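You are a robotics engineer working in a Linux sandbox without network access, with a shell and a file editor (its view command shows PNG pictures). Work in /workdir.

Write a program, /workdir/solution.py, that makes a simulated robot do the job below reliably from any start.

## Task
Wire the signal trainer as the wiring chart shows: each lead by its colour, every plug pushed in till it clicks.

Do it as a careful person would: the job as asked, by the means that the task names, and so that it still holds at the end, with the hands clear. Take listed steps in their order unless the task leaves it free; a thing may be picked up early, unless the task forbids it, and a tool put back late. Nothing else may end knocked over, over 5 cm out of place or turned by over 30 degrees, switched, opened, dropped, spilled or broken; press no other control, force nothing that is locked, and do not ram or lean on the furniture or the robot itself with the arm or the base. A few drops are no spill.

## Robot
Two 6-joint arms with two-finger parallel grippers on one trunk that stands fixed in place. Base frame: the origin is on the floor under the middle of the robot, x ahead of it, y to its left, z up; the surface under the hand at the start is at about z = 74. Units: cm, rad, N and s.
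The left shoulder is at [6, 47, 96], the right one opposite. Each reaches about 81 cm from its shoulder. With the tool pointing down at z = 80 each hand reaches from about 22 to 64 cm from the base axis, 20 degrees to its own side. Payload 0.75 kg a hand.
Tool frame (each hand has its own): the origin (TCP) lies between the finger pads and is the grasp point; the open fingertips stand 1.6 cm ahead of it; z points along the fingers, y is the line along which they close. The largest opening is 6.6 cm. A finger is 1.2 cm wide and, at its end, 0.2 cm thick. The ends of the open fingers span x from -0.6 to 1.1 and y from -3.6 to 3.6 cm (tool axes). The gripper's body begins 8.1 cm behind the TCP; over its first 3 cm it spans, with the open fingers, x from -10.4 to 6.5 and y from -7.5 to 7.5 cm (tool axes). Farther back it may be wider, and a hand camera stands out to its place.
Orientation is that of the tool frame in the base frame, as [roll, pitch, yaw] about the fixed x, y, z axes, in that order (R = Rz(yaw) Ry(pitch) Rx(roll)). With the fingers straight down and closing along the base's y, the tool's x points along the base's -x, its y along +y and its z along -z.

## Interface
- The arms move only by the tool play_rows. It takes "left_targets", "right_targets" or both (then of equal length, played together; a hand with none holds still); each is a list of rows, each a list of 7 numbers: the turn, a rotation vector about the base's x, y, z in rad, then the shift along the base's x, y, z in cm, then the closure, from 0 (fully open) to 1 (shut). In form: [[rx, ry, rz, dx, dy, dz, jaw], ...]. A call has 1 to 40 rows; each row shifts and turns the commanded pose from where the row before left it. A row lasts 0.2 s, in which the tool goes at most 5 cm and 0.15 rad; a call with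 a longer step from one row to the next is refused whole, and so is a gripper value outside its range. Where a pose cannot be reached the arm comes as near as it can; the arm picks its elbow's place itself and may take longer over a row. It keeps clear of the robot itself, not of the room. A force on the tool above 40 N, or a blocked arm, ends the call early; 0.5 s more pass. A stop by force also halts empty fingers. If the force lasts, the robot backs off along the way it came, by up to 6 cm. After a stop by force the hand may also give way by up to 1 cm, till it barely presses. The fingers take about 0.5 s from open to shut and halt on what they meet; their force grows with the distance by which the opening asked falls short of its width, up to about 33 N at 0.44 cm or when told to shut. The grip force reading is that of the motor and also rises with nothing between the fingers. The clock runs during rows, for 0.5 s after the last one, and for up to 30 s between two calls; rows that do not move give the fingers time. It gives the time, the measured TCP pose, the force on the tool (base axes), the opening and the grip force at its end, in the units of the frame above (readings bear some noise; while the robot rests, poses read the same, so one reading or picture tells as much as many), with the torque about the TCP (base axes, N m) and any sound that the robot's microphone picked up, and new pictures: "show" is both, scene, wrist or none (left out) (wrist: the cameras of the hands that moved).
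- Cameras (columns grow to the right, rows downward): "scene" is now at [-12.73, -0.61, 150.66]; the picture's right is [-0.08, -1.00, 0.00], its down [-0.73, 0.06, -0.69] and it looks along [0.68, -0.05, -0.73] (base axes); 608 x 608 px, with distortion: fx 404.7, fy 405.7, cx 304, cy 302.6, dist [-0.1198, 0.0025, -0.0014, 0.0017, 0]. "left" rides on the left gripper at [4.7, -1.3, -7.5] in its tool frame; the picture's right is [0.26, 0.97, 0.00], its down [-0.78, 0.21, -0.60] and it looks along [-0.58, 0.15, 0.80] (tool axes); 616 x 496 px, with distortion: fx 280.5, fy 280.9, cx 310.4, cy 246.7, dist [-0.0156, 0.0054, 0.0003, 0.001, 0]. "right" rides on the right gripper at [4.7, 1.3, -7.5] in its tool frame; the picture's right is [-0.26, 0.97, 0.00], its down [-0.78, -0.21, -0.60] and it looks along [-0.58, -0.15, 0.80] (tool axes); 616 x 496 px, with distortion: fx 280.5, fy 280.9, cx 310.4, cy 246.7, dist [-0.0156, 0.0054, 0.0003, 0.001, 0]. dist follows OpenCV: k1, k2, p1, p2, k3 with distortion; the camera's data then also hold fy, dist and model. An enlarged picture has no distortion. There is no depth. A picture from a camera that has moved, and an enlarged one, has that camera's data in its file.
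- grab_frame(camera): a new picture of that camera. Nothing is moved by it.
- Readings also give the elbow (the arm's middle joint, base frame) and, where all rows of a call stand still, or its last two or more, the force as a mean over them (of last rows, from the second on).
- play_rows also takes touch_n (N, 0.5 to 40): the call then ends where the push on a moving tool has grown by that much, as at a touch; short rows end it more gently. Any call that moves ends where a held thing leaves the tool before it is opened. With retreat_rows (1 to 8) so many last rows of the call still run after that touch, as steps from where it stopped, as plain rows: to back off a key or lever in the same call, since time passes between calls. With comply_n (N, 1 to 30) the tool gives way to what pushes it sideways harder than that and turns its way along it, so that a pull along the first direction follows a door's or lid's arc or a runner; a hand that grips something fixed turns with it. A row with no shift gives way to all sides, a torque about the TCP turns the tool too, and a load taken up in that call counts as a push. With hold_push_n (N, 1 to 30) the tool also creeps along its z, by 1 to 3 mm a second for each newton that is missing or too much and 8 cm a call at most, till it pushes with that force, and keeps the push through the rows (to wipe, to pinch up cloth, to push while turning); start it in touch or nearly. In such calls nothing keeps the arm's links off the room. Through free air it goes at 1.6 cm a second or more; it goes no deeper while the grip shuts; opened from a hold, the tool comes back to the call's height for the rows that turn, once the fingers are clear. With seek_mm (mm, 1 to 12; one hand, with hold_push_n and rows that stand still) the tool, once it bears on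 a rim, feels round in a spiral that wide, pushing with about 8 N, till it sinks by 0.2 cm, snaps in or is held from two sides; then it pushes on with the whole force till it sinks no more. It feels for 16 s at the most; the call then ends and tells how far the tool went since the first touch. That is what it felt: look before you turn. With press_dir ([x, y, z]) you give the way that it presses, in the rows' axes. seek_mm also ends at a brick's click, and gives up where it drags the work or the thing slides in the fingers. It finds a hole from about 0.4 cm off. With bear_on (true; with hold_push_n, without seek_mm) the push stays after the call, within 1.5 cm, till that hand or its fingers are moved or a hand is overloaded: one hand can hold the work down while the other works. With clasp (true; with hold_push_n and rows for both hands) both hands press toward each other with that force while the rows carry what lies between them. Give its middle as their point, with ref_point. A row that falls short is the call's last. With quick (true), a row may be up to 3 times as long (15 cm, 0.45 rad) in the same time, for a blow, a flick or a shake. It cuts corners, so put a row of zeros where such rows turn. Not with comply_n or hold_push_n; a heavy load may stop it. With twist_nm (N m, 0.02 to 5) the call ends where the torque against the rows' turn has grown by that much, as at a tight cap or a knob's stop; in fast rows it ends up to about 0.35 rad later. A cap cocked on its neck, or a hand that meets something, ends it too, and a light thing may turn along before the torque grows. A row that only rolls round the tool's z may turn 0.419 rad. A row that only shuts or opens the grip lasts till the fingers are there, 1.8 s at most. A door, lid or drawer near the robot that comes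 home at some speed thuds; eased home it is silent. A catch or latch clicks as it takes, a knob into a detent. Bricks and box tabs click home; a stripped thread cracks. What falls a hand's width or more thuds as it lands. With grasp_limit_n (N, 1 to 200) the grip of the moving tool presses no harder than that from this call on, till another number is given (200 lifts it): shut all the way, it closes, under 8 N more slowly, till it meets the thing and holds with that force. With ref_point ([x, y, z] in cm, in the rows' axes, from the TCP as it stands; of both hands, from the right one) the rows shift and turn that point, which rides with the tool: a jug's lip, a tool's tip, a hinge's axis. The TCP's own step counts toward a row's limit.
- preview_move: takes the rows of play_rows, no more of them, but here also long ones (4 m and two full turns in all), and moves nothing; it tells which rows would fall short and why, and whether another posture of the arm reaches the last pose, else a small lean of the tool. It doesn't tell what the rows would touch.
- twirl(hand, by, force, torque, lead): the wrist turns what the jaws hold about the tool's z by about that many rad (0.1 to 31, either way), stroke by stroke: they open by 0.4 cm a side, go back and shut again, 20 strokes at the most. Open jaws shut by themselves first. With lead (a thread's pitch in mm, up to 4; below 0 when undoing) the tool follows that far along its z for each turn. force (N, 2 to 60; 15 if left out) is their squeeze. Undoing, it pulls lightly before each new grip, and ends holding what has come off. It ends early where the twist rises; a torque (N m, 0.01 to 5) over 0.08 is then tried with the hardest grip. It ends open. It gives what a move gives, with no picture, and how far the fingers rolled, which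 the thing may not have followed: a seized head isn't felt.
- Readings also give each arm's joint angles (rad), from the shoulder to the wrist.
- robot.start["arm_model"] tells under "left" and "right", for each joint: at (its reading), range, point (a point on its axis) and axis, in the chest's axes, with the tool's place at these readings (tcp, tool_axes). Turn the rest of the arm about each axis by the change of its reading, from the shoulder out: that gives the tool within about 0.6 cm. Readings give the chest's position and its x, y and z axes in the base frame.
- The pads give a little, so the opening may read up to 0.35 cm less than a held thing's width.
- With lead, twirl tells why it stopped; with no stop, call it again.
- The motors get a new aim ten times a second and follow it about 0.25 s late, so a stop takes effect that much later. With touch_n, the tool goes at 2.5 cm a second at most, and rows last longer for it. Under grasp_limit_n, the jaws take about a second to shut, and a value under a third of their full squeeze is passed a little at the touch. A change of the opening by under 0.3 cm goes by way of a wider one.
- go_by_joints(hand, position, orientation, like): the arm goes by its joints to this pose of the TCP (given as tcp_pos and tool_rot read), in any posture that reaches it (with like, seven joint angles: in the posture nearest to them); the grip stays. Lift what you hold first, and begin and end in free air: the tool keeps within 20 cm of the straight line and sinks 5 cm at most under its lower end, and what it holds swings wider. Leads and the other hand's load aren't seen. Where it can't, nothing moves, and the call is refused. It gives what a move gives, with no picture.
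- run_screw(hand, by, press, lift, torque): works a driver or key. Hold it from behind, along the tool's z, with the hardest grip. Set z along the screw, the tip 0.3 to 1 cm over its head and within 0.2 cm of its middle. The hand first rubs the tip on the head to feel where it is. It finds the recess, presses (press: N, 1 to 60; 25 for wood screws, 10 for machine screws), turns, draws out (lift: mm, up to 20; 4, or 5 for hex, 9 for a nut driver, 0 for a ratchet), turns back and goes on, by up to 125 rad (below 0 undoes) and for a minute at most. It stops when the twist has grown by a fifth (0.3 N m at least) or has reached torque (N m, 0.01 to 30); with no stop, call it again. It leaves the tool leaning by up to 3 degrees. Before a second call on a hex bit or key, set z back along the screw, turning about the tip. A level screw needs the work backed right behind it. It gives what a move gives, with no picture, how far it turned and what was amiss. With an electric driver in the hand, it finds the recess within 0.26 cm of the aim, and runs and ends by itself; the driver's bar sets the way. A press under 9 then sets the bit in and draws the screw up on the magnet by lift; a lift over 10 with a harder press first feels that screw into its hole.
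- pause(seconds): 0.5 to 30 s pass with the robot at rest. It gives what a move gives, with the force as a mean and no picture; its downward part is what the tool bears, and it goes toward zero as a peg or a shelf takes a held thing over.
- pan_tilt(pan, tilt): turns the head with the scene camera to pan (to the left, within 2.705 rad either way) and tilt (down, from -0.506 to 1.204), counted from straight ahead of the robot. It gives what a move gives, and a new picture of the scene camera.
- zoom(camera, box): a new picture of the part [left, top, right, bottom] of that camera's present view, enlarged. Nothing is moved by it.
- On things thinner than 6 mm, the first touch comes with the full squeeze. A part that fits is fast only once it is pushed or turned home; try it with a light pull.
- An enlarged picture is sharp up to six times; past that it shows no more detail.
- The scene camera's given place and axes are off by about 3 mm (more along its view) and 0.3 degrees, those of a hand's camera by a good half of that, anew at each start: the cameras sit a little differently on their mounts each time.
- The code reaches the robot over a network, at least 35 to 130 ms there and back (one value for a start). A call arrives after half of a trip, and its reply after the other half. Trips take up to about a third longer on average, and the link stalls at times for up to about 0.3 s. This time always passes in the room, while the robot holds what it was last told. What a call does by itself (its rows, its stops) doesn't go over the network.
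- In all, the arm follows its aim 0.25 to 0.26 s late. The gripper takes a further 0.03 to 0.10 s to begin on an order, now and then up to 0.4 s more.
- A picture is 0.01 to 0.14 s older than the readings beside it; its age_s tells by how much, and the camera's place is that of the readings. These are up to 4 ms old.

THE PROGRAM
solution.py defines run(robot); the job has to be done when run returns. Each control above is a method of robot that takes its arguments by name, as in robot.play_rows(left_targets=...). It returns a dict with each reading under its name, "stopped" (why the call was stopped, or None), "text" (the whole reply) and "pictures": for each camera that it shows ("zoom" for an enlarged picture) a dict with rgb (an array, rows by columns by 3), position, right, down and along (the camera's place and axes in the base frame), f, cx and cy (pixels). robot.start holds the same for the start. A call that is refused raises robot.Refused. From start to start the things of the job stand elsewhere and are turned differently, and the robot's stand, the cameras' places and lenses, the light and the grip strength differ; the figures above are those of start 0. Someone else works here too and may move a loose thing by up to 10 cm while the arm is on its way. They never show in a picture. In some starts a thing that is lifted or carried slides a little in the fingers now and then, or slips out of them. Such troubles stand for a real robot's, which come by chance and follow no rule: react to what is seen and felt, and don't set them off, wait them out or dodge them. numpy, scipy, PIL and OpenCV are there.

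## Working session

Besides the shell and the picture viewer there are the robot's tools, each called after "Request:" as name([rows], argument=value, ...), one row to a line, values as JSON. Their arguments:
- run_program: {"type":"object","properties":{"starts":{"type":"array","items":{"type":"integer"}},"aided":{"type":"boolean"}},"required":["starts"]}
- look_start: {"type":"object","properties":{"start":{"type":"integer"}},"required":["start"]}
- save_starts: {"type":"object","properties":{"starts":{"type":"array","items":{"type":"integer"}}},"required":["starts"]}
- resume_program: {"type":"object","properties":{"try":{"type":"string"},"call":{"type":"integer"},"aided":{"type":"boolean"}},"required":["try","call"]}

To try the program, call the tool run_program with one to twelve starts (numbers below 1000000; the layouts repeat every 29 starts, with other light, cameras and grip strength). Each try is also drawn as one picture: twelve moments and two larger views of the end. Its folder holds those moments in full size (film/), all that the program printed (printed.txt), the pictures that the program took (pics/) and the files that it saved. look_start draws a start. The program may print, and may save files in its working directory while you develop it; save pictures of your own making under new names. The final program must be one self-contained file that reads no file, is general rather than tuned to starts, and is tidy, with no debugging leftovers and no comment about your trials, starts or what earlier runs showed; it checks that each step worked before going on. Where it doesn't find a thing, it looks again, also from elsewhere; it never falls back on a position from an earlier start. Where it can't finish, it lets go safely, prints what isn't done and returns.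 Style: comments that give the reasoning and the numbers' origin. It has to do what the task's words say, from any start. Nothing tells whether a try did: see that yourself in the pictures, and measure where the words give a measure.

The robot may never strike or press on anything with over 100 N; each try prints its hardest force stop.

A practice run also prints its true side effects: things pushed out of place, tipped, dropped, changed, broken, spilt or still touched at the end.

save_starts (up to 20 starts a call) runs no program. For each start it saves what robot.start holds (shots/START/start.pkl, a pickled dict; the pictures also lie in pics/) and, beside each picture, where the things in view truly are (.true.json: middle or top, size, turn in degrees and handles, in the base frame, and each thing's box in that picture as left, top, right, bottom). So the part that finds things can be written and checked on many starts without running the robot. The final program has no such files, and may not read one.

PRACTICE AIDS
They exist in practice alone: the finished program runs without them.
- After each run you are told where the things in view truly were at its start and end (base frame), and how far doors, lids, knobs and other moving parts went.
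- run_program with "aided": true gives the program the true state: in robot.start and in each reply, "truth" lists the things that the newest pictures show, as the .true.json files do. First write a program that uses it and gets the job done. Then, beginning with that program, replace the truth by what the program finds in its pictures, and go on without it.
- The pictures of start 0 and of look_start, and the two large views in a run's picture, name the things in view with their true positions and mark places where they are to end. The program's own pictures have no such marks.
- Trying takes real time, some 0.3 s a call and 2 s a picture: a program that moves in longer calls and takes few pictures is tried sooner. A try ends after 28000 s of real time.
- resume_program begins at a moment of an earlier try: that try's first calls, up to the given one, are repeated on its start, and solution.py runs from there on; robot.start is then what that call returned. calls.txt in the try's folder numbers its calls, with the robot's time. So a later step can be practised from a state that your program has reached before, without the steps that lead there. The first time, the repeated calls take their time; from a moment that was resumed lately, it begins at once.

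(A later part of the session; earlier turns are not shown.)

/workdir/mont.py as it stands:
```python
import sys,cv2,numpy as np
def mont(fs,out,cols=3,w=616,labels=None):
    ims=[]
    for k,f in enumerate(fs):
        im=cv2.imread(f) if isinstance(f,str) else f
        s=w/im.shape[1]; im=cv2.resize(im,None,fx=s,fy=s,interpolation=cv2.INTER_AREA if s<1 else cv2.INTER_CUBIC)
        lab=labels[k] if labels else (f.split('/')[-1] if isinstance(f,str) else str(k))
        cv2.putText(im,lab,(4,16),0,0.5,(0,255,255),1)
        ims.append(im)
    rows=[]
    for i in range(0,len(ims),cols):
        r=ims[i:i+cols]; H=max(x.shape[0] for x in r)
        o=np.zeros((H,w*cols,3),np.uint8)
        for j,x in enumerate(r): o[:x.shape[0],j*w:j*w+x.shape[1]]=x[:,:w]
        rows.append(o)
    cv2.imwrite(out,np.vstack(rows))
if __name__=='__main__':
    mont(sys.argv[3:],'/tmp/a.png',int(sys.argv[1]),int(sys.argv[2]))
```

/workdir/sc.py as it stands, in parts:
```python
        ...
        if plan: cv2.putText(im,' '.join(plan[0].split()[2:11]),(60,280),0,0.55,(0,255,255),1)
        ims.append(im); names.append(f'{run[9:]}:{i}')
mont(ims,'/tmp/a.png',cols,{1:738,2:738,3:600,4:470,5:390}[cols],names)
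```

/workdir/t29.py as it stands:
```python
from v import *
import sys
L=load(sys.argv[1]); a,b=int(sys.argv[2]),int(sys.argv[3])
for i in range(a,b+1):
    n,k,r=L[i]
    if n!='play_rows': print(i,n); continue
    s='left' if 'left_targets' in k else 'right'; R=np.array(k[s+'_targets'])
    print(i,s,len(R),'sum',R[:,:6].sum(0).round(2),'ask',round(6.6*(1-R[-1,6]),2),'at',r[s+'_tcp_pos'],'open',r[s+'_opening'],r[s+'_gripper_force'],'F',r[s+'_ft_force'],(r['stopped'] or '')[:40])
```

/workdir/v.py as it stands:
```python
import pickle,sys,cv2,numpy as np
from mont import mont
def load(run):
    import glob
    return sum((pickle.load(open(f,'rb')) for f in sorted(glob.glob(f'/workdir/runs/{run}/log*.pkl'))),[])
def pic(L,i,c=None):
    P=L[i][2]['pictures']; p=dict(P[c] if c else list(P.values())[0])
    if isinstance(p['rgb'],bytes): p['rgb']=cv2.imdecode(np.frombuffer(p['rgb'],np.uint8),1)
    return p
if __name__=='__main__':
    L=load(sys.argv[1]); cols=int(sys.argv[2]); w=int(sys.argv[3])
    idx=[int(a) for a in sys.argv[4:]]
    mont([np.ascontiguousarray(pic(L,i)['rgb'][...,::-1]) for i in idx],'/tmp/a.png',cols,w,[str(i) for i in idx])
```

Request:
run_program(starts=[44,45,46,48,49,50,51,52,53,54,55,56])

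```text
start 44: the program ran to its end; ended at 1194 s after 527 calls; force stops 0; side effects: none; picture: runs/018_start44/film.png
truly, at the start (base frame, cm): yellow lead middle [30.5, 0.4, 74.3]; yellow plug middle [26.0, 21.8, 74.6], turned 13.0 degrees; yellow plug middle [31.9, -21.4, 74.6], turned -53.0 degrees; black lead middle [29.1, 14.4, 74.4]; black plug middle [33.1, 35.4, 74.6], turned -137.0 degrees; black plug middle [27.4, -6.4, 74.6], turned -163.0 degrees; red lead middle [37.4, 2.2, 74.3]; red plug middle [37.2, 24.2, 74.6], turned -93.0 degrees; red plug middle [37.3, -19.8, 74.6], turned -51.0 degrees; green lead middle [45.7, 12.7, 74.3]; green plug middle [51.4, 34.0, 74.6], turned 94.0 degrees; green plug middle [39.8, -8.5, 74.6], turned -64.0 degrees; blue lead middle [49.3, 4.3, 74.3]; blue plug middle [48.5, 26.3, 74.7], turned -89.0 degrees; blue plug middle [49.7, -17.6, 74.6], turned -27.0 degrees; solenoid coil middle [37.7, -34.8, 76.1], turned -93.0 degrees
truly, at the end (base frame, cm): yellow lead middle [41.0, 15.5, 75.7]; yellow plug middle [52.5, 14.3, 77.6], turned 65.0 degrees; yellow plug middle [52.5, 20.7, 77.6], turned -95.0 degrees; black lead middle [40.6, -12.4, 75.8]; black plug middle [52.4, -14.9, 77.6], turned -136.0 degrees; black plug middle [52.5, -8.5, 77.6], turned -90.0 degrees; red lead middle [42.0, 21.0, 76.0]; red plug middle [52.5, 9.8, 77.6], turned -94.0 degrees; red plug middle [52.5, 33.1, 77.6], turned -87.0 degrees; green lead middle [41.8, -10.8, 75.6]; green plug middle [52.5, -21.1, 77.6], turned -87.0 degrees; green plug middle [52.5, 0.5, 77.6], turned -91.0 degrees; blue lead middle [41.8, 15.5, 75.6]; blue plug middle [52.4, 5.3, 77.6], turned -90.0 degrees; blue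 plug middle [52.5, 26.9, 77.6], turned -88.0 degrees; silencer middle [32.0, -50.5, 77.4], turned 90.0 degrees
truly, parts that move: flat card box lid flap turns from 90 (shut) to 0 (open) degrees: 0 at the start, 0 to 0 on the way, 0 at the end
All leads are wired.

start 45: the program ran to its end; ended at 1060 s after 474 calls; force stops 0; side effects: none; picture: runs/018_start45/film.png
truly, at the start (base frame, cm): yellow lead middle [27.4, -24.1, 74.3]; yellow plug middle [26.5, -2.1, 74.6], turned -48.0 degrees; yellow plug middle [28.0, -46.0, 74.6], turned -50.0 degrees; black lead middle [39.4, -18.4, 74.4]; black plug middle [31.2, 1.6, 74.6], turned -21.0 degrees; black plug middle [43.4, -39.9, 74.6], turned -33.0 degrees; red lead middle [35.1, -13.1, 74.3]; red plug middle [35.5, 8.7, 74.6], turned -87.0 degrees; red plug middle [33.6, -34.9, 74.6], turned -65.0 degrees; green lead middle [46.6, 0.6, 74.3]; green plug middle [40.4, 21.7, 74.6], turned -47.0 degrees; green plug middle [52.5, -20.6, 74.6], turned -44.0 degrees; blue lead middle [48.3, -19.3, 74.3]; blue plug middle [45.2, 2.5, 74.6], turned -55.0 degrees; blue plug middle [51.0, -41.1, 74.6], turned -59.0 degrees; solenoid coil middle [37.7, -49.8, 76.1], turned -93.0 degrees
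truly, at the end (base frame, cm): yellow lead middle [40.6, 1.8, 75.8]; yellow plug middle [52.4, -0.8, 77.6], turned 92.0 degrees; yellow plug middle [52.5, 5.7, 77.6], turned -90.0 degrees; black lead middle [40.6, -25.8, 75.8]; black plug middle [52.4, -29.9, 77.6], turned 90.0 degrees; black plug middle [52.5, -23.5, 77.6], turned 91.0 degrees; red lead middle [42.0, 5.7, 75.8]; red plug middle [52.5, -5.2, 77.6], turned -90.0 degrees; red plug middle [52.5, 18.1, 77.6], turned -91.0 degrees; green lead middle [41.7, -25.9, 76.1]; green plug middle [52.5, -36.1, 77.6], turned -90.0 degrees; green plug middle [52.5, -14.5, 77.6], turned 60.0 degrees; blue lead middle [41.7, 0.4, 75.7]; blue plug middle [52.4, 11.9, 77.6], turned -76.0 degrees; blue plug middle [52.4, -9.7, 77.6], turned -92.0 degrees; flat card box right lid wing middle [29.8, 41.7, 74.1], turned to 0.0 degrees (shut 90.0, open 0.0)
truly, parts that move: flat card box right lid wing turns from 90 (shut) to 0 (open) degrees: 0 at the start, 0 to 0 on the way, 0 at the end; flat card box lid flap turns from 90 (shut) to 0 (open) degrees: 0 at the start, 0 to 0 on the way, 0 at the end
All leads are wired.

start 46: the program ran to its end; ended at 905 s after 432 calls; force stops 0; side effects: none; picture: runs/018_start46/film.png
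truly, at the start (base frame, cm): yellow lead middle [26.0, -3.8, 74.3]; yellow plug middle [26.6, 18.2, 74.6], turned -51.0 degrees; yellow plug middle [25.1, -25.8, 74.6], turned -54.0 degrees; black lead middle [30.6, 5.2, 74.3]; black plug middle [27.8, 27.0, 74.6], turned -56.0 degrees; black plug middle [33.1, -16.7, 74.6], turned -53.0 degrees; red lead middle [35.8, 5.6, 74.3]; red plug middle [33.5, 27.5, 74.6], turned -88.0 degrees; red plug middle [37.6, -16.3, 74.6], turned -46.0 degrees; green lead middle [41.5, 11.3, 74.3]; green plug middle [39.8, 33.2, 74.6], turned -59.0 degrees; green plug middle [43.0, -10.7, 74.6], turned -56.0 degrees; blue lead middle [52.3, 9.9, 74.3]; blue plug middle [51.8, 31.9, 74.6], turned -61.0 degrees; blue plug middle [52.4, -12.1, 74.6], turned -66.0 degrees; solenoid coil middle [37.7, -39.8, 76.1], turned -93.0 degrees
truly, at the end (base frame, cm): yellow lead middle [40.8, 11.0, 75.8]; yellow plug middle [52.5, 9.3, 77.6], turned -94.0 degrees; yellow plug middle [52.4, 15.7, 77.6], turned -90.0 degrees; black lead middle [40.7, -17.5, 75.9]; black plug middle [52.4, -19.9, 77.6], turned -102.0 degrees; black plug middle [52.5, -13.5, 77.6], turned -87.0 degrees; red lead middle [42.0, 15.8, 75.8]; red plug middle [52.5, 4.8, 77.6], turned -89.0 degrees; red plug middle [52.5, 28.1, 77.6], turned -87.0 degrees; green lead middle [41.7, -15.8, 75.7]; green plug middle [52.5, -26.1, 77.6], turned -92.0 degrees; green plug middle [52.5, -4.5, 77.6], turned -90.0 degrees; blue lead middle [41.7, 10.4, 75.6]; blue plug middle [52.5, 0.3, 77.6], turned -90.0 degrees; blue plug middle [52.5, 21.9, 77.6], turned -90.0 degrees; solenoid coil middle [37.7, -39.8, 76.1], turned -93.0 degrees
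truly, parts that move: flat card box right lid wing turns from 90 (shut) to 0 (open) degrees: 0 at the start, 0 to 0 on the way, 0 at the end; flat card box lid flap turns from 90 (shut) to 0 (open) degrees: 0 at the start, 0 to 0 on the way, 0 at the end
All leads are wired.

start 48: the program ran to its end; ended at 1049 s after 492 calls; force stops 0; side effects: none; picture: runs/018_start48/film.png
truly, at the start (base frame, cm): yellow lead middle [27.2, -4.3, 74.3]; yellow plug middle [26.5, 17.7, 74.6], turned -48.0 degrees; yellow plug middle [27.5, -26.3, 74.6], turned -51.0 degrees; black lead middle [30.7, 1.4, 74.3]; black plug middle [30.1, 23.4, 74.6], turned -62.0 degrees; black plug middle [31.0, -20.6, 74.6], turned -59.0 degrees; red lead middle [37.1, -6.2, 74.3]; red plug middle [39.6, 15.6, 74.6], turned -100.0 degrees; red plug middle [34.2, -28.0, 74.6], turned -58.0 degrees; green lead middle [52.4, 7.4, 74.3]; green plug middle [52.2, 29.4, 74.6], turned -63.0 degrees; green plug middle [52.4, -14.6, 74.6], turned -60.0 degrees; blue lead middle [46.9, 11.4, 74.3]; blue plug middle [44.3, 33.2, 74.6], turned -56.0 degrees; blue plug middle [49.1, -10.5, 74.6], turned -60.0 degrees; solenoid coil middle [37.7, -39.8, 76.1], turned -93.0 degrees
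truly, at the end (base frame, cm): yellow lead middle [40.7, 11.6, 75.6]; yellow plug middle [52.5, 9.3, 77.6], turned -88.0 degrees; yellow plug middle [52.4, 15.7, 77.6], turned -115.0 degrees; black lead middle [40.7, -17.6, 75.8]; black plug middle [52.5, -19.9, 77.6], turned -96.0 degrees; black plug middle [52.5, -13.5, 77.6], turned -96.0 degrees; red lead middle [42.5, 17.8, 76.6]; red plug middle [52.5, 28.1, 77.6], turned 93.0 degrees; red plug middle [52.5, 4.8, 77.6], turned -91.0 degrees; green lead middle [41.7, -15.8, 75.7]; green plug middle [52.5, -26.1, 77.6], turned -88.0 degrees; green plug middle [52.4, -4.5, 77.6], turned -89.0 degrees; blue lead middle [41.8, 10.3, 75.7]; blue plug middle [52.5, 0.3, 77.6], turned -88.0 degrees; blue plug middle [52.5, 21.9, 77.6], turned -88.0 degrees; solenoid coil middle [37.7, -39.8, 76.1], turned -93.0 degrees
truly, parts that move: flat card box right lid wing turns from 90 (shut) to 0 (open) degrees: 0 at the start, 0 to 0 on the way, 0 at the end; flat card box lid flap turns from 90 (shut) to 0 (open) degrees: 0 at the start, 0 to 0 on the way, 0 at the end
All leads are wired.

start 49: the program ran to its end; ended at 1184 s after 515 calls; force stops 0; side effects: none; picture: runs/018_start49/film.png
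truly, at the start (base frame, cm): yellow lead middle [30.0, -0.9, 74.4]; yellow plug middle [27.5, 20.7, 74.6], turned -21.0 degrees; yellow plug middle [31.6, -22.5, 74.6], turned -166.0 degrees; black lead middle [32.0, 12.7, 74.4]; black plug middle [30.1, 34.5, 74.6], turned -167.0 degrees; black plug middle [32.1, -9.1, 74.6], turned 40.0 degrees; red lead middle [36.2, 4.8, 74.3]; red plug middle [36.9, 26.8, 74.6], turned -95.0 degrees; red plug middle [35.2, -17.1, 74.6], turned -54.0 degrees; green lead middle [45.7, 18.6, 74.3]; green plug middle [42.1, 40.2, 74.6], turned -48.0 degrees; green plug middle [48.8, -3.2, 74.6], turned -47.0 degrees; blue lead middle [51.6, 7.9, 74.3]; blue plug middle [52.0, 29.9, 74.6], turned 74.0 degrees; blue plug middle [50.0, -14.2, 74.6], turned 108.0 degrees; solenoid coil middle [37.7, -34.8, 76.1], turned -93.0 degrees
truly, at the end (base frame, cm): yellow lead middle [40.7, 16.6, 75.8]; yellow plug middle [52.5, 14.3, 77.6], turned -127.0 degrees; yellow plug middle [52.5, 20.7, 77.6], turned -91.0 degrees; black lead middle [43.6, -7.4, 76.0]; black plug middle [52.5, -8.5, 77.6], turned -88.0 degrees; black plug middle [52.4, -14.9, 77.6], turned -89.0 degrees; red lead middle [42.1, 20.7, 75.7]; red plug middle [52.5, 9.8, 77.6], turned -88.0 degrees; red plug middle [52.4, 33.1, 77.6], turned -89.0 degrees; green lead middle [41.9, -11.0, 75.5]; green plug middle [52.5, -21.1, 77.6], turned -88.0 degrees; green plug middle [52.5, 0.5, 77.6], turned -91.0 degrees; blue lead middle [41.9, 15.0, 75.7]; blue plug middle [52.5, 5.3, 77.6], turned -89.0 degrees; blue plug middle [52.5, 26.9, 77.6], turned -88.0 degrees; silencer middle [32.0, -50.5, 77.4], turned 90.0 degrees
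truly, parts that move: flat card box lid flap turns from 90 (shut) to 0 (open) degrees: 0 at the start, 0 to 0 on the way, 0 at the end
All leads are wired.

start 50: the simulator could not run this start; take another

start 51: the program ran to its end; ended at 1161 s after 515 calls; force stops 1, the hardest at 40 N; side effects: none; picture: runs/018_start51/film.png
truly, at the start (base frame, cm): yellow lead middle [30.1, -12.4, 74.3]; yellow plug middle [27.6, 9.5, 74.6], turned -36.0 degrees; yellow plug middle [32.3, -34.3, 74.6], turned -42.0 degrees; black lead middle [32.3, 5.6, 74.3]; black plug middle [32.2, 27.6, 74.6], turned -55.0 degrees; black plug middle [32.1, -16.4, 74.6], turned -56.0 degrees; red lead middle [39.5, -13.4, 74.3]; red plug middle [35.4, 7.8, 74.6], turned -76.0 degrees; red plug middle [40.3, -35.3, 74.6], turned -62.0 degrees; green lead middle [40.8, -4.5, 74.6]; green plug middle [39.6, 17.4, 74.6], turned -167.0 degrees; green plug middle [37.8, -26.4, 74.6], turned -14.0 degrees; blue lead middle [44.1, 2.9, 74.3]; blue plug middle [44.3, 24.9, 74.6], turned -54.0 degrees; blue plug middle [43.6, -19.1, 74.6], turned -65.0 degrees; flat card box lid flap middle [40.5, 37.2, 74.1], turned to 0.0 degrees (shut 90.0, open 0.0)
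truly, at the end (base frame, cm): yellow lead middle [40.8, 6.1, 75.9]; yellow plug middle [52.5, 4.3, 77.6], turned -89.0 degrees; yellow plug middle [52.5, 10.7, 77.6], turned 79.0 degrees; black lead middle [40.8, -23.1, 75.8]; black plug middle [52.3, -24.9, 77.6], turned 90.0 degrees; black plug middle [52.4, -18.5, 77.6], turned 94.0 degrees; red lead middle [42.1, 10.9, 75.7]; red plug middle [52.5, -0.2, 77.6], turned -90.0 degrees; red plug middle [52.5, 23.1, 77.6], turned -89.0 degrees; green lead middle [41.7, -20.7, 76.1]; green plug middle [52.5, -31.1, 77.6], turned -88.0 degrees; green plug middle [52.5, -9.5, 77.6], turned -90.0 degrees; blue lead middle [41.8, 5.3, 75.7]; blue plug middle [52.5, -4.7, 77.6], turned -90.0 degrees; blue plug middle [52.5, 16.9, 77.6], turned -88.0 degrees; solenoid coil middle [37.7, -44.8, 76.1], turned -93.0 degrees
truly, parts that move: flat card box lid flap turns from 90 (shut) to 0 (open) degrees: 0 at the start, 0 to 0 on the way, 0 at the end; flat card box right lid wing turns from 90 (shut) to 0 (open) degrees: 0 at the start, 0 to 0 on the way, 0 at the end
Setback: the socket does not show where it should.
Setback: the right hand was stopped: stopped in row 11 (right hand): the force on the tool passed its limit at 40 N (the readings are from after the stop); the commanded pose is now the measured one.
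All leads are wired.

start 52: the program ran to its end; ended at 878 s after 414 calls; force stops 0; side effects: none; picture: runs/018_start52/film.png
truly, at the start (base frame, cm): yellow lead middle [24.9, -5.0, 74.3]; yellow plug middle [26.3, 16.9, 74.6], turned -53.0 degrees; yellow plug middle [23.2, -26.9, 74.6], turned -56.0 degrees; black lead middle [32.1, -2.2, 74.3]; black plug middle [33.0, 19.8, 74.6], turned -66.0 degrees; black plug middle [30.9, -24.2, 74.6], turned -63.0 degrees; red lead middle [42.6, 11.0, 74.3]; red plug middle [46.5, 32.6, 74.6], turned -104.0 degrees; red plug middle [38.4, -10.6, 74.6], turned -62.0 degrees; green lead middle [48.7, -7.7, 74.3]; green plug middle [49.7, 14.2, 74.6], turned -67.0 degrees; green plug middle [47.4, -29.7, 74.6], turned -64.0 degrees; blue lead middle [51.5, 7.9, 74.3]; blue plug middle [51.5, 29.9, 74.6], turned -63.0 degrees; blue plug middle [51.1, -14.1, 74.6], turned -68.0 degrees; solenoid coil middle [37.7, -39.8, 76.1], turned -93.0 degrees
truly, at the end (base frame, cm): yellow lead middle [40.8, 11.1, 75.8]; yellow plug middle [52.5, 9.3, 77.6], turned -91.0 degrees; yellow plug middle [52.5, 15.7, 77.6], turned -95.0 degrees; black lead middle [40.7, -17.5, 75.9]; black plug middle [52.5, -19.9, 77.6], turned -125.0 degrees; black plug middle [52.5, -13.5, 77.6], turned -79.0 degrees; red lead middle [42.0, 15.9, 75.7]; red plug middle [52.4, 4.9, 77.6], turned -89.0 degrees; red plug middle [52.5, 28.1, 77.6], turned -87.0 degrees; green lead middle [41.8, -15.9, 75.7]; green plug middle [52.5, -26.1, 77.6], turned -92.0 degrees; green plug middle [52.5, -4.5, 77.6], turned -90.0 degrees; blue lead middle [41.8, 10.5, 75.7]; blue plug middle [52.5, 0.4, 77.6], turned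 -90.0 degrees; blue plug middle [52.5, 21.9, 77.6], turned -86.0 degrees; solenoid coil middle [37.7, -39.8, 76.1], turned -93.0 degrees
truly, parts that move: flat card box right lid wing turns from 90 (shut) to 0 (open) degrees: 0 at the start, 0 to 0 on the way, 0 at the end; flat card box lid flap turns from 90 (shut) to 0 (open) degrees: 0 at the start, 0 to 0 on the way, 0 at the end
All leads are wired.

start 53: the program ran to its end; ended at 1046 s after 465 calls; force stops 0; side effects: none; picture: runs/018_start53/film.png
truly, at the start (base frame, cm): yellow lead middle [37.0, 2.4, 74.3]; yellow plug middle [34.9, 24.3, 74.6], turned -45.0 degrees; yellow plug middle [38.6, -19.5, 74.6], turned -47.0 degrees; black lead middle [27.4, -5.3, 74.3]; black plug middle [31.6, 16.2, 74.6], turned -75.0 degrees; black plug middle [22.8, -26.8, 74.6], turned -72.0 degrees; red lead middle [49.2, 4.8, 74.3]; red plug middle [47.8, 26.7, 74.6], turned -90.0 degrees; red plug middle [50.4, -17.2, 74.6], turned -48.0 degrees; green lead middle [41.7, -10.0, 74.3]; green plug middle [39.5, 11.8, 74.6], turned -58.0 degrees; green plug middle [43.6, -32.0, 74.6], turned -55.0 degrees; blue lead middle [44.4, -0.8, 74.3]; blue plug middle [43.7, 21.2, 74.6], turned -61.0 degrees; blue plug middle [44.7, -22.7, 74.6], turned -65.0 degrees; solenoid coil middle [37.7, -44.8, 76.1], turned -93.0 degrees
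truly, at the end (base frame, cm): yellow lead middle [40.8, 6.1, 75.8]; yellow plug middle [52.5, 4.3, 77.6], turned -89.0 degrees; yellow plug middle [52.5, 10.7, 77.6], turned 91.0 degrees; black lead middle [40.6, -22.4, 75.9]; black plug middle [52.4, -24.9, 77.6], turned -93.0 degrees; black plug middle [52.5, -18.5, 77.6], turned 79.0 degrees; red lead middle [42.1, 10.8, 75.6]; red plug middle [52.5, -0.2, 77.6], turned -90.0 degrees; red plug middle [52.5, 23.1, 77.6], turned -93.0 degrees; green lead middle [41.7, -20.7, 75.7]; green plug middle [52.5, -31.1, 77.6], turned -92.0 degrees; green plug middle [52.4, -9.5, 77.6], turned -92.0 degrees; blue lead middle [41.6, 5.4, 76.5]; blue plug middle [52.5, 16.9, 77.6], turned -90.0 degrees; blue plug middle [52.5, -4.7, 77.6], turned -90.0 degrees; solenoid coil middle [37.7, -44.8, 76.1], turned -93.0 degrees
truly, parts that move: flat card box right lid wing turns from 90 (shut) to 0 (open) degrees: 0 at the start, 0 to 0 on the way, 0 at the end; flat card box lid flap turns from 90 (shut) to 0 (open) degrees: 0 at the start, 0 to 0 on the way, 0 at the end
All leads are wired.

start 54: the program ran to its end; ended at 1130 s after 470 calls; force stops 1, the hardest at 40 N; side effects: none; picture: runs/018_start54/film.png
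truly, at the start (base frame, cm): yellow lead middle [35.6, 11.9, 74.3]; yellow plug middle [37.3, 33.9, 74.6], turned -29.0 degrees; yellow plug middle [33.5, -10.0, 74.6], turned -30.0 degrees; black lead middle [31.2, 3.9, 74.3]; black plug middle [29.9, 25.8, 74.6], turned -27.0 degrees; black plug middle [32.2, -18.1, 74.6], turned -24.0 degrees; red lead middle [36.1, -6.9, 74.3]; red plug middle [35.6, 15.1, 74.6], turned -105.0 degrees; red plug middle [36.2, -28.9, 74.6], turned -21.0 degrees; green lead middle [48.1, 13.6, 74.3]; green plug middle [52.9, 35.1, 74.6], turned -76.0 degrees; green plug middle [43.1, -7.8, 74.6], turned -73.0 degrees; blue lead middle [48.1, -8.6, 74.3]; blue plug middle [52.1, 13.1, 74.6], turned -73.0 degrees; blue plug middle [43.7, -30.1, 74.6], turned -78.0 degrees; solenoid coil middle [37.7, -39.8, 76.1], turned -93.0 degrees
truly, at the end (base frame, cm): yellow lead middle [40.8, 12.6, 75.5]; yellow plug middle [52.4, 9.3, 77.6], turned -85.0 degrees; yellow plug middle [52.5, 15.7, 77.6], turned -93.0 degrees; black lead middle [40.6, -17.4, 75.9]; black plug middle [52.5, -19.9, 77.6], turned -94.0 degrees; black plug middle [52.5, -13.5, 77.6], turned -95.0 degrees; red lead middle [42.0, 15.9, 76.0]; red plug middle [52.4, 4.8, 77.6], turned -90.0 degrees; red plug middle [52.5, 28.1, 77.6], turned -90.0 degrees; green lead middle [41.8, -16.1, 75.7]; green plug middle [52.5, -26.1, 77.6], turned -94.0 degrees; green plug middle [52.5, -4.5, 77.6], turned -90.0 degrees; blue lead middle [41.8, 11.7, 76.3]; blue plug middle [52.5, 21.9, 77.6], turned 90.0 degrees; blue plug middle [52.4, 0.3, 77.6], turned -91.0 degrees; solenoid coil middle [37.7, -39.8, 76.1], turned -93.0 degrees
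truly, parts that move: flat card box right lid wing turns from 90 (shut) to 0 (open) degrees: 0 at the start, 0 to 0 on the way, 0 at the end; flat card box lid flap turns from 90 (shut) to 0 (open) degrees: 0 at the start, 0 to 0 on the way, 0 at the end
Setback: the left hand was stopped: stopped in row 4 (left hand): the force on the tool passed its limit at 40 N (the readings are from after the stop); the commanded pose is now the measured one.
All leads are wired.

start 55: the program did not end by itself; ended at 438 s after 257 calls; force stops 3, the hardest at 42 N; side effects: none; picture: runs/018_start55/film.png
truly, at the start (base frame, cm): yellow lead middle [29.7, 6.8, 74.3]; yellow plug middle [30.7, 28.6, 74.6], turned -62.0 degrees; yellow plug middle [28.0, -14.9, 74.6], turned -73.0 degrees; black lead middle [29.2, 0.2, 74.4]; black plug middle [26.1, 22.0, 74.6], turned -10.0 degrees; black plug middle [32.7, -21.5, 74.6], turned -111.0 degrees; red lead middle [44.4, -13.6, 74.4]; red plug middle [38.4, 7.1, 74.7], turned -65.0 degrees; red plug middle [46.8, -35.3, 74.6], turned -40.0 degrees; green lead middle [42.2, -3.8, 74.3]; green plug middle [41.5, 18.0, 74.6], turned -65.0 degrees; green plug middle [42.2, -25.6, 74.6], turned -75.0 degrees; blue lead middle [49.9, 6.2, 74.3]; blue plug middle [53.0, 28.0, 74.6], turned -55.0 degrees; blue plug middle [46.6, -15.5, 74.6], turned -44.0 degrees; flat card box lid flap middle [40.5, 37.2, 74.1], turned to 0.0 degrees (shut 90.0, open 0.0)
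truly, at the end (base frame, cm): yellow lead middle [30.0, 6.1, 74.3]; yellow plug middle [31.2, 27.9, 74.6], turned -53.0 degrees; yellow plug middle [28.4, -15.6, 74.6], turned -67.0 degrees; black lead middle [28.5, 0.1, 74.6]; black plug middle [26.1, 22.0, 74.6], turned 136.0 degrees; black plug middle [32.7, -21.4, 74.6], turned -159.0 degrees; red lead middle [43.5, -17.2, 74.3]; red plug middle [30.6, -2.9, 74.6], turned 7.0 degrees; red plug middle [47.1, -38.2, 74.6], turned -16.0 degrees; green lead middle [41.8, -21.0, 75.7]; green plug middle [52.4, -31.1, 77.6], turned -93.0 degrees; green plug middle [52.5, -9.5, 77.6], turned -90.0 degrees; blue lead middle [36.9, 6.8, 75.1]; blue plug middle [52.4, -4.6, 77.6], turned -91.0 degrees; blue plug middle [29.2, 26.7, 74.6], turned 109.0 degrees; flat card box right lid wing middle [29.8, 46.7, 74.1], turned to 0.0 degrees (shut 90.0, open 0.0)
truly, parts that move: flat card box lid flap turns from 90 (shut) to 0 (open) degrees: 0 at the start, 0 to 0 on the way, 0 at the end; flat card box right lid wing turns from 90 (shut) to 0 (open) degrees: 0 at the start, 0 to 0 on the way, 0 at the end
Setback: the left hand was stopped: stopped in row 3 (left hand): the force on the tool passed its limit at 40 N (the readings are from after the stop); the commanded pose is now the measured one.
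Setback: the left hand was stopped: stopped in row 4 (left hand): the force on the tool passed its limit at 42 N (the readings are from after the stop); the commanded pose is now the measured one.
Setback: the fingers closed to 0.0 cm on the blue plug.
Setback: the fingers closed to 0.0 cm on the blue plug.
Setback: the left hand was stopped: stopped in row 3 (left hand): the force on the tool passed its limit at 40 N (the readings are from after the stop); the commanded pose is now the measured one.

start 56: the simulator could not run this start; take another
```

```bash
cd /workdir; ls -la runs/018_start55 runs/018_start50 runs/018_start56 | grep -v "^total"; tail -3 runs/018_start55/calls.txt | cut -c1-200; grep -v "seated\|  ask\|  disc" runs/018_start55/trace.txt | cut -c1-150 | sed -n '20,200p' | tail -95
```

```text
runs/018_start50:
drwxr-xr-x  4 agent agent  4096 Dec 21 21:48 .
drwxr-xr-x 85 agent agent  4096 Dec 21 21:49 ..
drwxr-xr-x  2 agent agent 20480 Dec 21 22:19 .link
drwxr-xr-x  2 agent agent 12288 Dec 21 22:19 pics
-rw-r--r--  1 agent agent     0 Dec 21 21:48 printed.txt
-rw-r--r--  1 agent agent 87805 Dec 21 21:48 solution.py
-rw-r--r--  1 agent agent 15390 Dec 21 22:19 trace.txt

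runs/018_start55:
drwxr-xr-x  4 agent agent   4096 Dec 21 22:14 .
drwxr-xr-x 85 agent agent   4096 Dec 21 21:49 ..
-rw-r--r--  1 agent agent   5144 Jan  1  1970 calls.txt
drwxr-xr-x  2 agent agent   4096 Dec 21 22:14 film
-rw-r--r--  1 agent agent 953404 Jan  1  1970 film.png
drwxr-xr-x  2 agent agent   4096 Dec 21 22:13 pics
-rw-r--r--  1 agent agent    703 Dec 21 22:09 printed.txt
-rw-r--r--  1 agent agent  87805 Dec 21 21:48 solution.py
-rw-r--r--  1 agent agent  14371 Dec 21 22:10 trace.txt

runs/018_start56:
drwxr-xr-x  4 agent agent  4096 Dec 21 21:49 .
drwxr-xr-x 85 agent agent  4096 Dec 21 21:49 ..
drwxr-xr-x  2 agent agent 20480 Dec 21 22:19 .link
drwxr-xr-x  2 agent agent  4096 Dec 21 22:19 pics
-rw-r--r--  1 agent agent     0 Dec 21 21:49 printed.txt
-rw-r--r--  1 agent agent 87805 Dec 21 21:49 solution.py
-rw-r--r--  1 agent agent 13649 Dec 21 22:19 trace.txt
255 437.9 s play_rows
256 437.9 s zoom
257 438.1 s zoom
[92]   grasp miss [-0.36  0.05  0.15]
[93]   gripped 1.18
[95]   refit [-0.   -0.1   0.05  1.88  0.47 -0.09] [  2.4  -2.8 -45.7] 0.57
[95]   travel right [ 48.55 -31.25  84.37] [-2.56]
[97]   labels 0.90139484 0.13451602
[97]   socket [ 0.12  2.25  0.56 -1.8  -2.38  4.32]
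[99]   refit [-0.04  0.05 -0.04  1.6  -0.94 -0.18] [-13.7  -2.4   5. ] 0.57
[100]   found [-0.39  0.51  0.28  0.02 -0.05  0.4 ] tip [-2.28 -0.57  0.84]
[117]   travel right [ 30. -42. 100.] [-3.9]
[120] PLUGS red:0.92(48 -38 -90),0.88(31 -3 160) blue:0.95(53 28 80),0.72(47 -16 -100) yellow:0.96(29 -15 -90),0.92(31 28 90) black:0.81(26 22 90),0.6
[120] PLAN Relay blue [53.38 27.75 74.65] 80.0 left [1.   0.   0.35 0.9 ] cost 6.15 11.57 [43.49 17.51 74.65] 34.6 0.0
[120]   travel left [49.99 28.99 84.39] [-4.32]
[122]   hover fit 0.9 [53.42 27.45 73.97] [-0.2 -1.7 81.2] 0.89
[124]   refit [-0.17  0.08  0.22 -0.42  0.06 -0.  ] [-0.6 -1.7 81.2] 0.99
[126]   lower [-0.07  0.15 -0.02] [-8.6  3.6  3.2]
[127]   lower [-0.11 -0.15 -0.08] [-9.1  3.   4.1]
[128]   lower [-0.02 -0.15 -0.2 ] [-16.4   7.5  12.7]
[129]   grasp miss [ 0.03  0.04 -0.66]
[130]   gripped 1.37
[131]   travel left [44.   17.87 78.75] [-1.44]
[133]   lower [ 0.19 -0.09  0.25] [ 1.4 -1.5  3.4]
[134]   lower [-0.14  0.09  0.04] [-9.   7.1  2.1]
[135]   lower [ 0.03 -0.08 -0.08] [ 3.7 -1.5  4.8]
[136]   lower [-0.19  0.03 -0.47] [-11.2   9.2  10.6]
[139]   travel left [ 30.  42. 100.] [-6.25]
[142] PLUGS red:0.92(48 -38 -90),0.88(31 -3 160) blue:0.95(44 18 40),0.91(50 -22 -80) yellow:0.97(29 -15 -90),0.92(31 28 90) black:0.81(26 22 90),0.69
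[142] PLAN Direct blue [44.   17.75 74.65] 40.0 left [1.   0.49 0.   0.  ] cost 3.58 5.04 5 0.52
[142]   track [48. 21. 87.] [ 43.  20. 128.] [ 39.  31. 123.] [39.  1. 95.] [0.   0.18 0.   0.37]
[142]   travel left [43.46 17.29 84.49] [-6.25]
[144]   hover fit 0.93 [44.67 17.53 74.29] [-0.1  0.1 40.5] 0.91
[146]   refit [-0.3   0.14  0.2  -0.15 -0.89  0.12] [-0.3 -0.8 40.6] 0.86
[148]   lower [-0.01 -0.06  0.08] [ 2.  -1.5  3.1]
[149]   lower [ 0.01 -0.02  0.02] [-6.3  8.1  4.3]
[150]   lower [-0.02  0.03 -0.23] [-8.3  7.1 10.4]
[152]   refit [-0.15  0.02  0.   -2.67 -0.75 -0.04] [-3.  -1.5 40.6] 0.82
[152]   grasp miss [-0.17  0.06 -0.54]
[153]   gripped 1.18
[155]   refit [-0.   -0.19  0.09 -1.73 -1.81 -2.21] [-2.2 -3.  38. ] 0.57
[157]   travel left [48.27  0.13 83.09] [-3.5]
[159]   labels 0.9334831 0.6580884
[159]   socket [-0.79 -0.73 -0.24  0.07 -0.57 -0.35]
[161]   refit [ 0.07  0.06 -0.01 -0.6  -3.13  1.39] [-32.6  -2.4   2.2] 0.54
[162]   found [-0.01 -0.   -0.05 -0.01 -0.04  0.24] tip [-2.31 -0.18  1.21]
[180]   travel left [ 30.  42. 100.] [-2.73]
[183] PLUGS red:0.92(48 -38 -90),0.88(31 -3 160) blue:0.69(29 27 100) yellow:0.97(29 -15 -90),0.77(31 28 90) black:0.81(26 22 90),0.69(33 -22 -80)
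[183] PLAN Relay blue [29.25 27.   74.65] 100.0 left [1. 0. 0. 0.] cost 4.48 -13.02 [43.49 16.71 74.65] 34.6 0.0
[183]   travel left [29.3  26.73 84.55] [-6.25]
[185]   hover fit 0.72 [29.57 27.3  73.55] [-1.4 -0.1 97.6] 1.0
[187]   refit [-0.15  0.3   0.66 -1.71 -1.48 -0.08] [-3.1 -1.6 97.5] 0.77
[189]   lower [ 0.09  0.07 -0.63] [-6.   2.8 26.4]
[190]   grasp miss [-0.53 -0.15 -1.83]
[192]   refit [-0.03 -0.09 -0.13  3.88  0.69  0.23] [ 0.8 -0.9 97.8] 0.9
[194] SETBACK the left hand was stopped: stopped in row 3 (left hand): the force on the tool passed its limit at 40 N (the readings are from after the
[196]   travel left [ 30.  42. 100.] [-6.06]
[199] PLUGS red:0.92(48 -38 -90),0.88(31 -3 160) blue:0.73(29 27 100) yellow:0.96(29 -15 -90),0.78(31 28 90) black:0.80(26 22 90),0.69(33 -22 -80)
[199] PLAN Relay blue [29.25 26.88 74.65] 100.0 left [0. 0. 0. 0.] cost 4.15 -11.85 [43.49 16.71 74.65] 34.6 0.0
[199]   travel left [29.2  27.14 84.55] [-5.79]
[201]   hover fit 0.8 [29.07 27.6  72.84] [ 0.3 -0.3 98.7] 0.99
[203]   refit [-0.52  0.37  0.83  2.67 -3.36 -0.62] [ 3.  -3.6 98. ] 0.66
[205] SETBACK the left hand was stopped: stopped in row 4 (left hand): the force on the tool passed its limit at 42 N (the readings are from after the
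[207]   travel left [ 30.  42. 100.] [-6.21]
[210] PLUGS red:0.92(48 -38 -90),0.88(31 -3 160) blue:0.78(29 27 100) yellow:0.97(29 -16 -90),0.82(31 28 90) black:0.80(26 22 90),0.68(33 -22 -80)
[210] PLAN Relay blue [29.38 26.62 74.65] 100.0 left [ 1.   0.   0.  -0.9] cost 4.31 -7.19 [43.49 16.71 74.65] 34.6 0.0
[210]   travel left [29.58 25.47 84.55] [-6.25]
[212]   hover fit 0.83 [29.68 26.96 73.37] [ -1.4  -0.9 100. ] 0.93
[214]   refit [-0.14  0.35  0.71  2.11  0.31 -0.48] [ 0.7 -0.6 99.5] 0.89
[216]   lower [-0.11  0.04 -0.74] [-11.1  11.5  37. ]
[217]   grasp miss [-0.13 -0.34 -2.23]
[219]   refit [-0.08 -0.05  0.   -0.16  0.56  0.73] [  0.6  -0.1 100.3] 0.99
[221]   lower [-0.26 -0.16 -0.72] [-5.5  5.8 37. ]
[222]   grasp miss [-0.28 -0.21 -2.47]
[223]   gripped 0.0
[223] SETBACK the fingers closed to 0.0 cm on the blue plug
[225]   travel left [ 30.  42. 100.] [-6.25]
[228] PLUGS red:0.92(48 -38 -90),0.89(31 -3 160) blue:0.77(30 26 100) yellow:0.96(29 -16 -90),0.80(31 28 90) black:0.81(26 22 90),0.70(33 -22 -80)
[228] PLAN Relay blue [29.5  26.5  74.65] 100.0 left [1. 0. 0. 0.] cost 4.59 2.59 [43.49 16.71 74.65] 34.6 0.0
[228]   travel left [29.55 26.23 84.55] [-5.95]
[230]   hover fit 0.79 [29.81 26.76 73.43] [ -1.1  -0.1 100.8] 0.99
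[232]   refit [-0.06  0.33  0.8  -1.91 -2.01  0.  ] [ -3.   -2.1 100.9] 0.78
[234]   lower [-0.09  0.07 -0.63] [-6.5  6.  24.1]
[235]   grasp miss [-0.15 -0.09 -1.8 ]
[237]   refit [ 0.02 -0.02  0.11 -0.64 -0.43 -0.11] [ -3.7  -2.6 100.8] 0.87
[239]   lower [ 0.14 -0.2  -0.51] [-13.1  12.9  25.9]
[240]   grasp miss [-0.25 -0.27 -1.78]
[241]   gripped 0.0
[241] SETBACK the fingers closed to 0.0 cm on the blue plug
[243]   travel left [ 30.  42. 100.] [-6.25]
[246] PLUGS red:0.92(48 -38 -90),0.89(31 -3 160) blue:0.77(30 26 100) yellow:0.96(29 -16 -90),0.80(31 28 90) black:0.80(26 22 90),0.69(33 -22 -80)
[246] PLAN Relay blue [29.5  26.38 74.65] 100.0 left [ 0.   0.   0.  -0.9] cost 4.48 10.98 [43.49 16.71 74.65] 34.6 0.0
[246]   travel left [29.61 25.75 84.55] [-5.98]
[248]   hover fit 0.83 [29.33 27.08 72.97] [  0.7  -0.3 101.2] 1.0
[250]   refit [-0.61  0.42  1.07 -0.65  0.12 -0.03] [  0.1  -0.2 101.2] 0.72
[252] SETBACK the left hand was stopped: stopped in row 3 (left hand): the force on the tool passed its limit at 40 N (the readings are from after the
[254]   travel left [ 30.  42. 100.] [-6.2]
[257] PLUGS red:0.92(48 -38 -90),0.89(31 -3 160) blue:0.80(30 26 100) yellow:0.97(29 -16 -90),0.84(32 28 90) black:0.82(26 22 90),0.69(33 -22 -80)
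```

```bash
cd /workdir; for s in 44 45 46 48 49 50 51 52 53 54 55 56; do echo "== $s: $(grep PLAN runs/018_start$s/trace.txt | awk '{printf "%s-%s ", substr($3,1,1), $4}') missed $(grep -c missed runs/018_start$s/trace.txt) heard $(grep HEARD runs/018_start$s/trace.txt | tr '\n' ' ') $(grep -c SETBACK runs/018_start$s/trace.txt)"; done; for s in 51 54; do grep -B9 -A2 SETBACK runs/018_start$s/trace.txt | grep -v seated | cut -c1-150; echo; done
```

```text
== 44: D-blue D-blue R-green D-green R-green R-green D-green D-yellow D-yellow D-red D-red R-black D-black D-black  missed 0 heard  0
== 45: D-blue R-blue D-blue D-black D-black R-green D-green D-green D-red D-red D-yellow D-yellow  missed 0 heard  0
== 46: D-blue D-blue D-green D-green D-red D-red D-black D-black D-yellow D-yellow  missed 0 heard  0
== 48: D-blue D-blue R-green D-green D-green D-black D-black D-yellow D-yellow D-red R-red D-red  missed 0 heard  0
== 49: R-blue D-blue D-blue D-red D-red D-yellow D-yellow R-green D-green D-green R-black D-black R-black D-black  missed 0 heard  0
== 50: D-blue D-blue D-green D-green D-black D-black D-red  missed 0 heard  0
== 51: D-blue D-blue D-blue D-black D-black D-red D-red D-green D-green D-green D-yellow D-yellow  missed 0 heard [99] HEARD pop  2
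== 52: D-blue D-blue D-green D-green D-red D-red D-black D-black D-yellow D-yellow  missed 0 heard  0
== 53: D-red D-red D-green D-green D-yellow D-yellow D-black D-black D-blue R-blue D-blue  missed 1 heard  0
== 54: R-green D-green D-green D-yellow D-yellow D-black D-black D-red D-red R-blue D-blue R-blue D-blue  missed 0 heard  1
== 55: D-green D-green R-blue D-blue R-blue R-blue R-blue R-blue R-blue  missed 1 heard  5
== 56: D-blue D-blue D-red D-red D-green D-green  missed 0 heard  0
[89]   ask [-0.05  0.   -0.1   4.  ] [0.29 0.1  0.09] [-7.9  2.8  3. ] 
[90]   ask [0.6  0.1  0.09 3.  ] [0.67 0.09 0.11] [-12.4   6.4   2.7] 
[91]   ask [0.9  0.1  0.09 3.  ] [0.8  0.09 0.09] [-15.    9.5   4.1] 
[92]   ask [1.2  0.1  0.09 8.  ] [1.25 0.12 0.1 ] [-18.2   7.6   3.3] 
[93]   ask [ 1.25  0.1   0.09 12.  ] [1.41 0.14 0.09] [-21.4   4.6   3.7] 
[94]   ask [ 1.3   0.1   0.09 15.  ] [1.45 0.17 0.08] [-27.4   4.4   5.8] 
[95]   ask [ 1.3   0.1   0.09 18.  ] [1.47 0.19 0.1 ] [-27.3   0.5   4.4] 
[96]   ask [1.47 0.1  0.09 0.  ] [1.43 0.04 0.05] [-5.1  3.1  5.1] 
[97]   disc [ 0.   -0.01  0.03] 0.17 tip [1.43 0.05 0.02] [ 5.4  0.1 -0.1]
[98] SETBACK the socket does not show where it should
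[99] HEARD pop
[99]   travel left [42.66 21.29 78.49] [-2.26]
--
[326]   refit [ 0.08  0.08  0.19 -1.44  1.52  0.46] [ -1.3   1.2 -84.2] 0.84
[328]   lower [0.09 0.08 0.11] [-0.7  0.2  3.4]
[329]   lower [ 0.05  0.03 -0.07] [-6.7 -7.1  4.2]
[330]   lower [-0.02 -0.01  0.  ] [-7.8 -9.3  6.3]
[331]   lower [-0.06 -0.03 -0.38] [-10.   -9.7  13.5]
[333]   refit [ 0.11  0.13 -0.11  3.85 -1.78 -0.37] [  2.6  -0.6 -84.6] 0.82
[333]   grasp miss [ 0.11  0.09 -0.44]
[334]   gripped 1.19
[336]   refit [ 0.03 -0.01  0.13 -0.66  3.15 -0.45] [ -0.1   3.2 -84.5] 0.56
[337] SETBACK the right hand was stopped: stopped in row 11 (right hand): the force on the tool passed its limit at 40 N (the readings are from after 
[337]   travel right [ 40.93 -14.42  78.49] [-3.61]
[339]   lower [-0.21  0.26  0.07] [-4.9 -8.5  3.5]

[357] PLUGS blue:0.95(43 -30 -100),0.92(52 13 80)
[357] PLAN Relay blue [51.5  12.62 74.65] 80.0 left [ 1.    0.    0.47 -0.9 ] cost 4.62 14.02 [42.46 12.56 74.65] 5.9 0.0
[357]   travel left [46.59 12.3  84.04] [-3.99]
[359]   hover fit 0.75 [52.49 13.8  73.7 ] [-0.2 -1.3 77.8] 0.74
[361]   refit [-0.57 -0.28  0.05  0.85 -6.25  4.78] [ 0.3 -7.6 82.6] 0.63
[363] SETBACK the left hand was stopped: stopped in row 4 (left hand): the force on the tool passed its limit at 40 N (the readings are from after the
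[365]   travel left [ 30.  42. 100.] [-2.69]
```

```bash
cd /workdir; free -m; nproc; dmesg 2>/dev/null | tail -5; cat /sys/fs/cgroup/memory.max /sys/fs/cgroup/memory.peak /sys/fs/cgroup/memory.events 2>/dev/null; python3 - <<'EOF'
from v import *
L=load('018_start51'); print([ (i,L[i][2].get('heard')) for i in range(78,101) if L[i][2].get('heard')])
print(L[93][2]['text'][-300:])
import glob,cv2
from mont import mont
fs=sorted(glob.glob('runs/018_start55/pics/*.png')); print([f[-13:] for f in fs[-36:]])
ims=[cv2.imread(f) for f in fs[-9:]]
for run,idx in (('018_start54',(356,359,361)),('018_start51',(323,324,326,336))):
    L=load(run)
    for i in idx:
        try: im=cv2.cvtColor(pic(L,i)['rgb'],cv2.COLOR_RGB2BGR).copy()
        except Exception: continue
        cv2.putText(im,f'{run[9:]}:{i}',(5,60),0,1,(0,255,255),2); ims.append(im)
mont(ims,'/tmp/a.png',4,460)
EOF
python3 t29.py 018_start51 86 100;  python3 t29.py 018_start51 334 338; grep PLAN runs/018_start51/trace.txt | sed -n 8,9p
```

```text
               total        used        free      shared  buff/cache   available
Mem:            3987         401        3392          13         455        3585
Swap:              0           0           0
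2
[(99, 'pop')]
t_joint angles: [0.211, -0.379, 0.0, 2.14, -0.003, 1.365, 0.869]
right_elbow: [0.96, -48.18, 126.17]
left joints allow a turn about the tool's z of: [1.047, -5.061]
chest position: [-0.03, -0.01, 96.0]
chest axes: [[1.0, 0.0, 0.0003], [0.0, 1.0, 0.0], [-0.0003, 0.0, 1.0]]
head pan, tilt: [0.0, 0.85]
['/166_zoom.png', '/169_left.png', '/171_zoom.png', '/177_zoom.png', '/180_zoom.png', '/185_zoom.png', '/187_zoom.png', '/188_zoom.png', '/191_zoom.png', '/193_zoom.png', '/195_zoom.png', '/210_zoom.png', '/211_zoom.png', '/214_left.png', '/216_zoom.png', '/221_zoom.png', '/227_zoom.png', '/229_zoom.png', '/231_left.png', '/233_zoom.png', '/240_zoom.png', '/241_zoom.png', '/244_left.png', '/246_zoom.png', '/251_zoom.png', '/259_zoom.png', '/260_zoom.png', '/263_left.png', '/265_zoom.png', '/270_zoom.png', '/278_zoom.png', '/279_zoom.png', '/282_left.png', '/284_zoom.png', '/290_zoom.png', '/291_zoom.png']
86 left 1 sum [-0.    0.   -0.    0.   -0.   -0.08] ask 0.0 at [49.67, 15.99, 78.92] open 1.2 33.2 F [-6.3, 0.1, 4.5] 
87 left 1 sum [-0.    0.   -0.    0.   -0.   -0.08] ask 0.0 at [49.67, 15.99, 78.91] open 1.2 33.2 F [-10.4, 3.6, 6.3] 
88 left 1 sum [-0.    0.   -0.    0.   -0.   -0.08] ask 0.0 at [49.68, 15.98, 78.9] open 1.2 32.6 F [-8.2, 0.3, 7.2] 
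89 left 1 sum [-0.    0.   -0.    0.   -0.   -0.08] ask 0.0 at [49.91, 16.2, 78.72] open 1.2 33.0 F [-7.9, 2.8, 3.0] 
90 left 1 sum [-0.    0.   -0.    0.38 -0.1   0.1 ] ask 0.0 at [50.28, 16.22, 78.73] open 1.2 33.0 F [-12.4, 6.4, 2.7] 
91 left 1 sum [ 0.   -0.    0.    0.3   0.01  0.  ] ask 0.0 at [50.42, 16.2, 78.72] open 1.2 32.6 F [-15.0, 9.5, 4.1] 
92 left 4 sum [ 0.01 -0.02  0.01  1.63  1.22  0.5 ] ask 0.0 at [50.86, 16.28, 78.73] open 1.2 33.1 F [-18.2, 7.6, 3.3] 
93 left 4 sum [ 0.01 -0.02  0.01  1.09  1.    0.4 ] ask 0.0 at [51.02, 16.33, 78.7] open 1.2 32.5 F [-21.4, 4.6, 3.7] 
94 left 3 sum [ 0.   -0.01  0.01  0.81  0.78  0.31] ask 0.0 at [51.05, 16.34, 78.67] open 1.2 33.0 F [-27.4, 4.4, 5.8] 
95 left 3 sum [ 0.   -0.01  0.01  0.75  0.79  0.31] ask 0.0 at [51.07, 16.36, 78.68] open 1.2 32.8 F [-27.3, 0.5, 4.4] 
96 left 14 sum [-0.03  0.08 -0.04 -4.52 -4.47 -1.8 ] ask 0.0 at [51.05, 16.15, 78.69] open 1.2 33.7 F [-5.1, 3.1, 5.1] 
97 zoom
98 zoom
99 left 4 sum [-0.01 -0.01 -0.01 -3.16 -0.3   1.1 ] ask 0.0 at [48.02, 16.25, 78.56] open 1.2 32.5 F [9.4, -8.7, -7.8] 
100 left 12 sum [-0.01 -0.01  0.63 -5.69  5.4  -1.3 ] ask 0.0 at [42.47, 21.23, 78.99] open 1.2 33.2 F [0.6, -1.4, 4.0] 
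334 right 1 sum [0. 0. 0. 0. 0. 0.] ask 0.0 at [37.1, -24.44, 75.41] open 1.19 32.4 F [-4.4, -4.1, 3.0] 
335 right 3 sum [ 0.01 -0.01  0.    0.02  0.05  3.87] ask 0.0 at [37.26, -24.15, 78.56] open 1.19 32.7 F [7.2, 8.5, -7.5] 
336 zoom
337 right 40 sum [-0.31 -0.47  1.42  4.95 -4.8  36.64] ask 0.0 at [39.33, -29.0, 88.68] open 1.18 33.6 F [1.0, -2.6, -10.9] stopped in row 11 (right hand): the forc
338 right 13 sum [-3.000e-02 -1.000e-02  6.200e-01  1.560e+00  1.455e+01 -1.123e+01] ask 0.0 at [40.89, -15.39, 77.85] open 1.19 33.1 F [-4.1, -5.7, 4.2] 
[322] PLAN Direct green [ 38.12 -26.12  74.65] -80.0 right [ 1.    0.49  0.   -0.6 ] cost 1.55 13.27 6 -0.09
[349] PLAN Direct green [ 42.88 -15.88  74.65] 0.0 right [1.   0.49 0.17 0.  ] cost 1.4 8.53 6 -0.09
```

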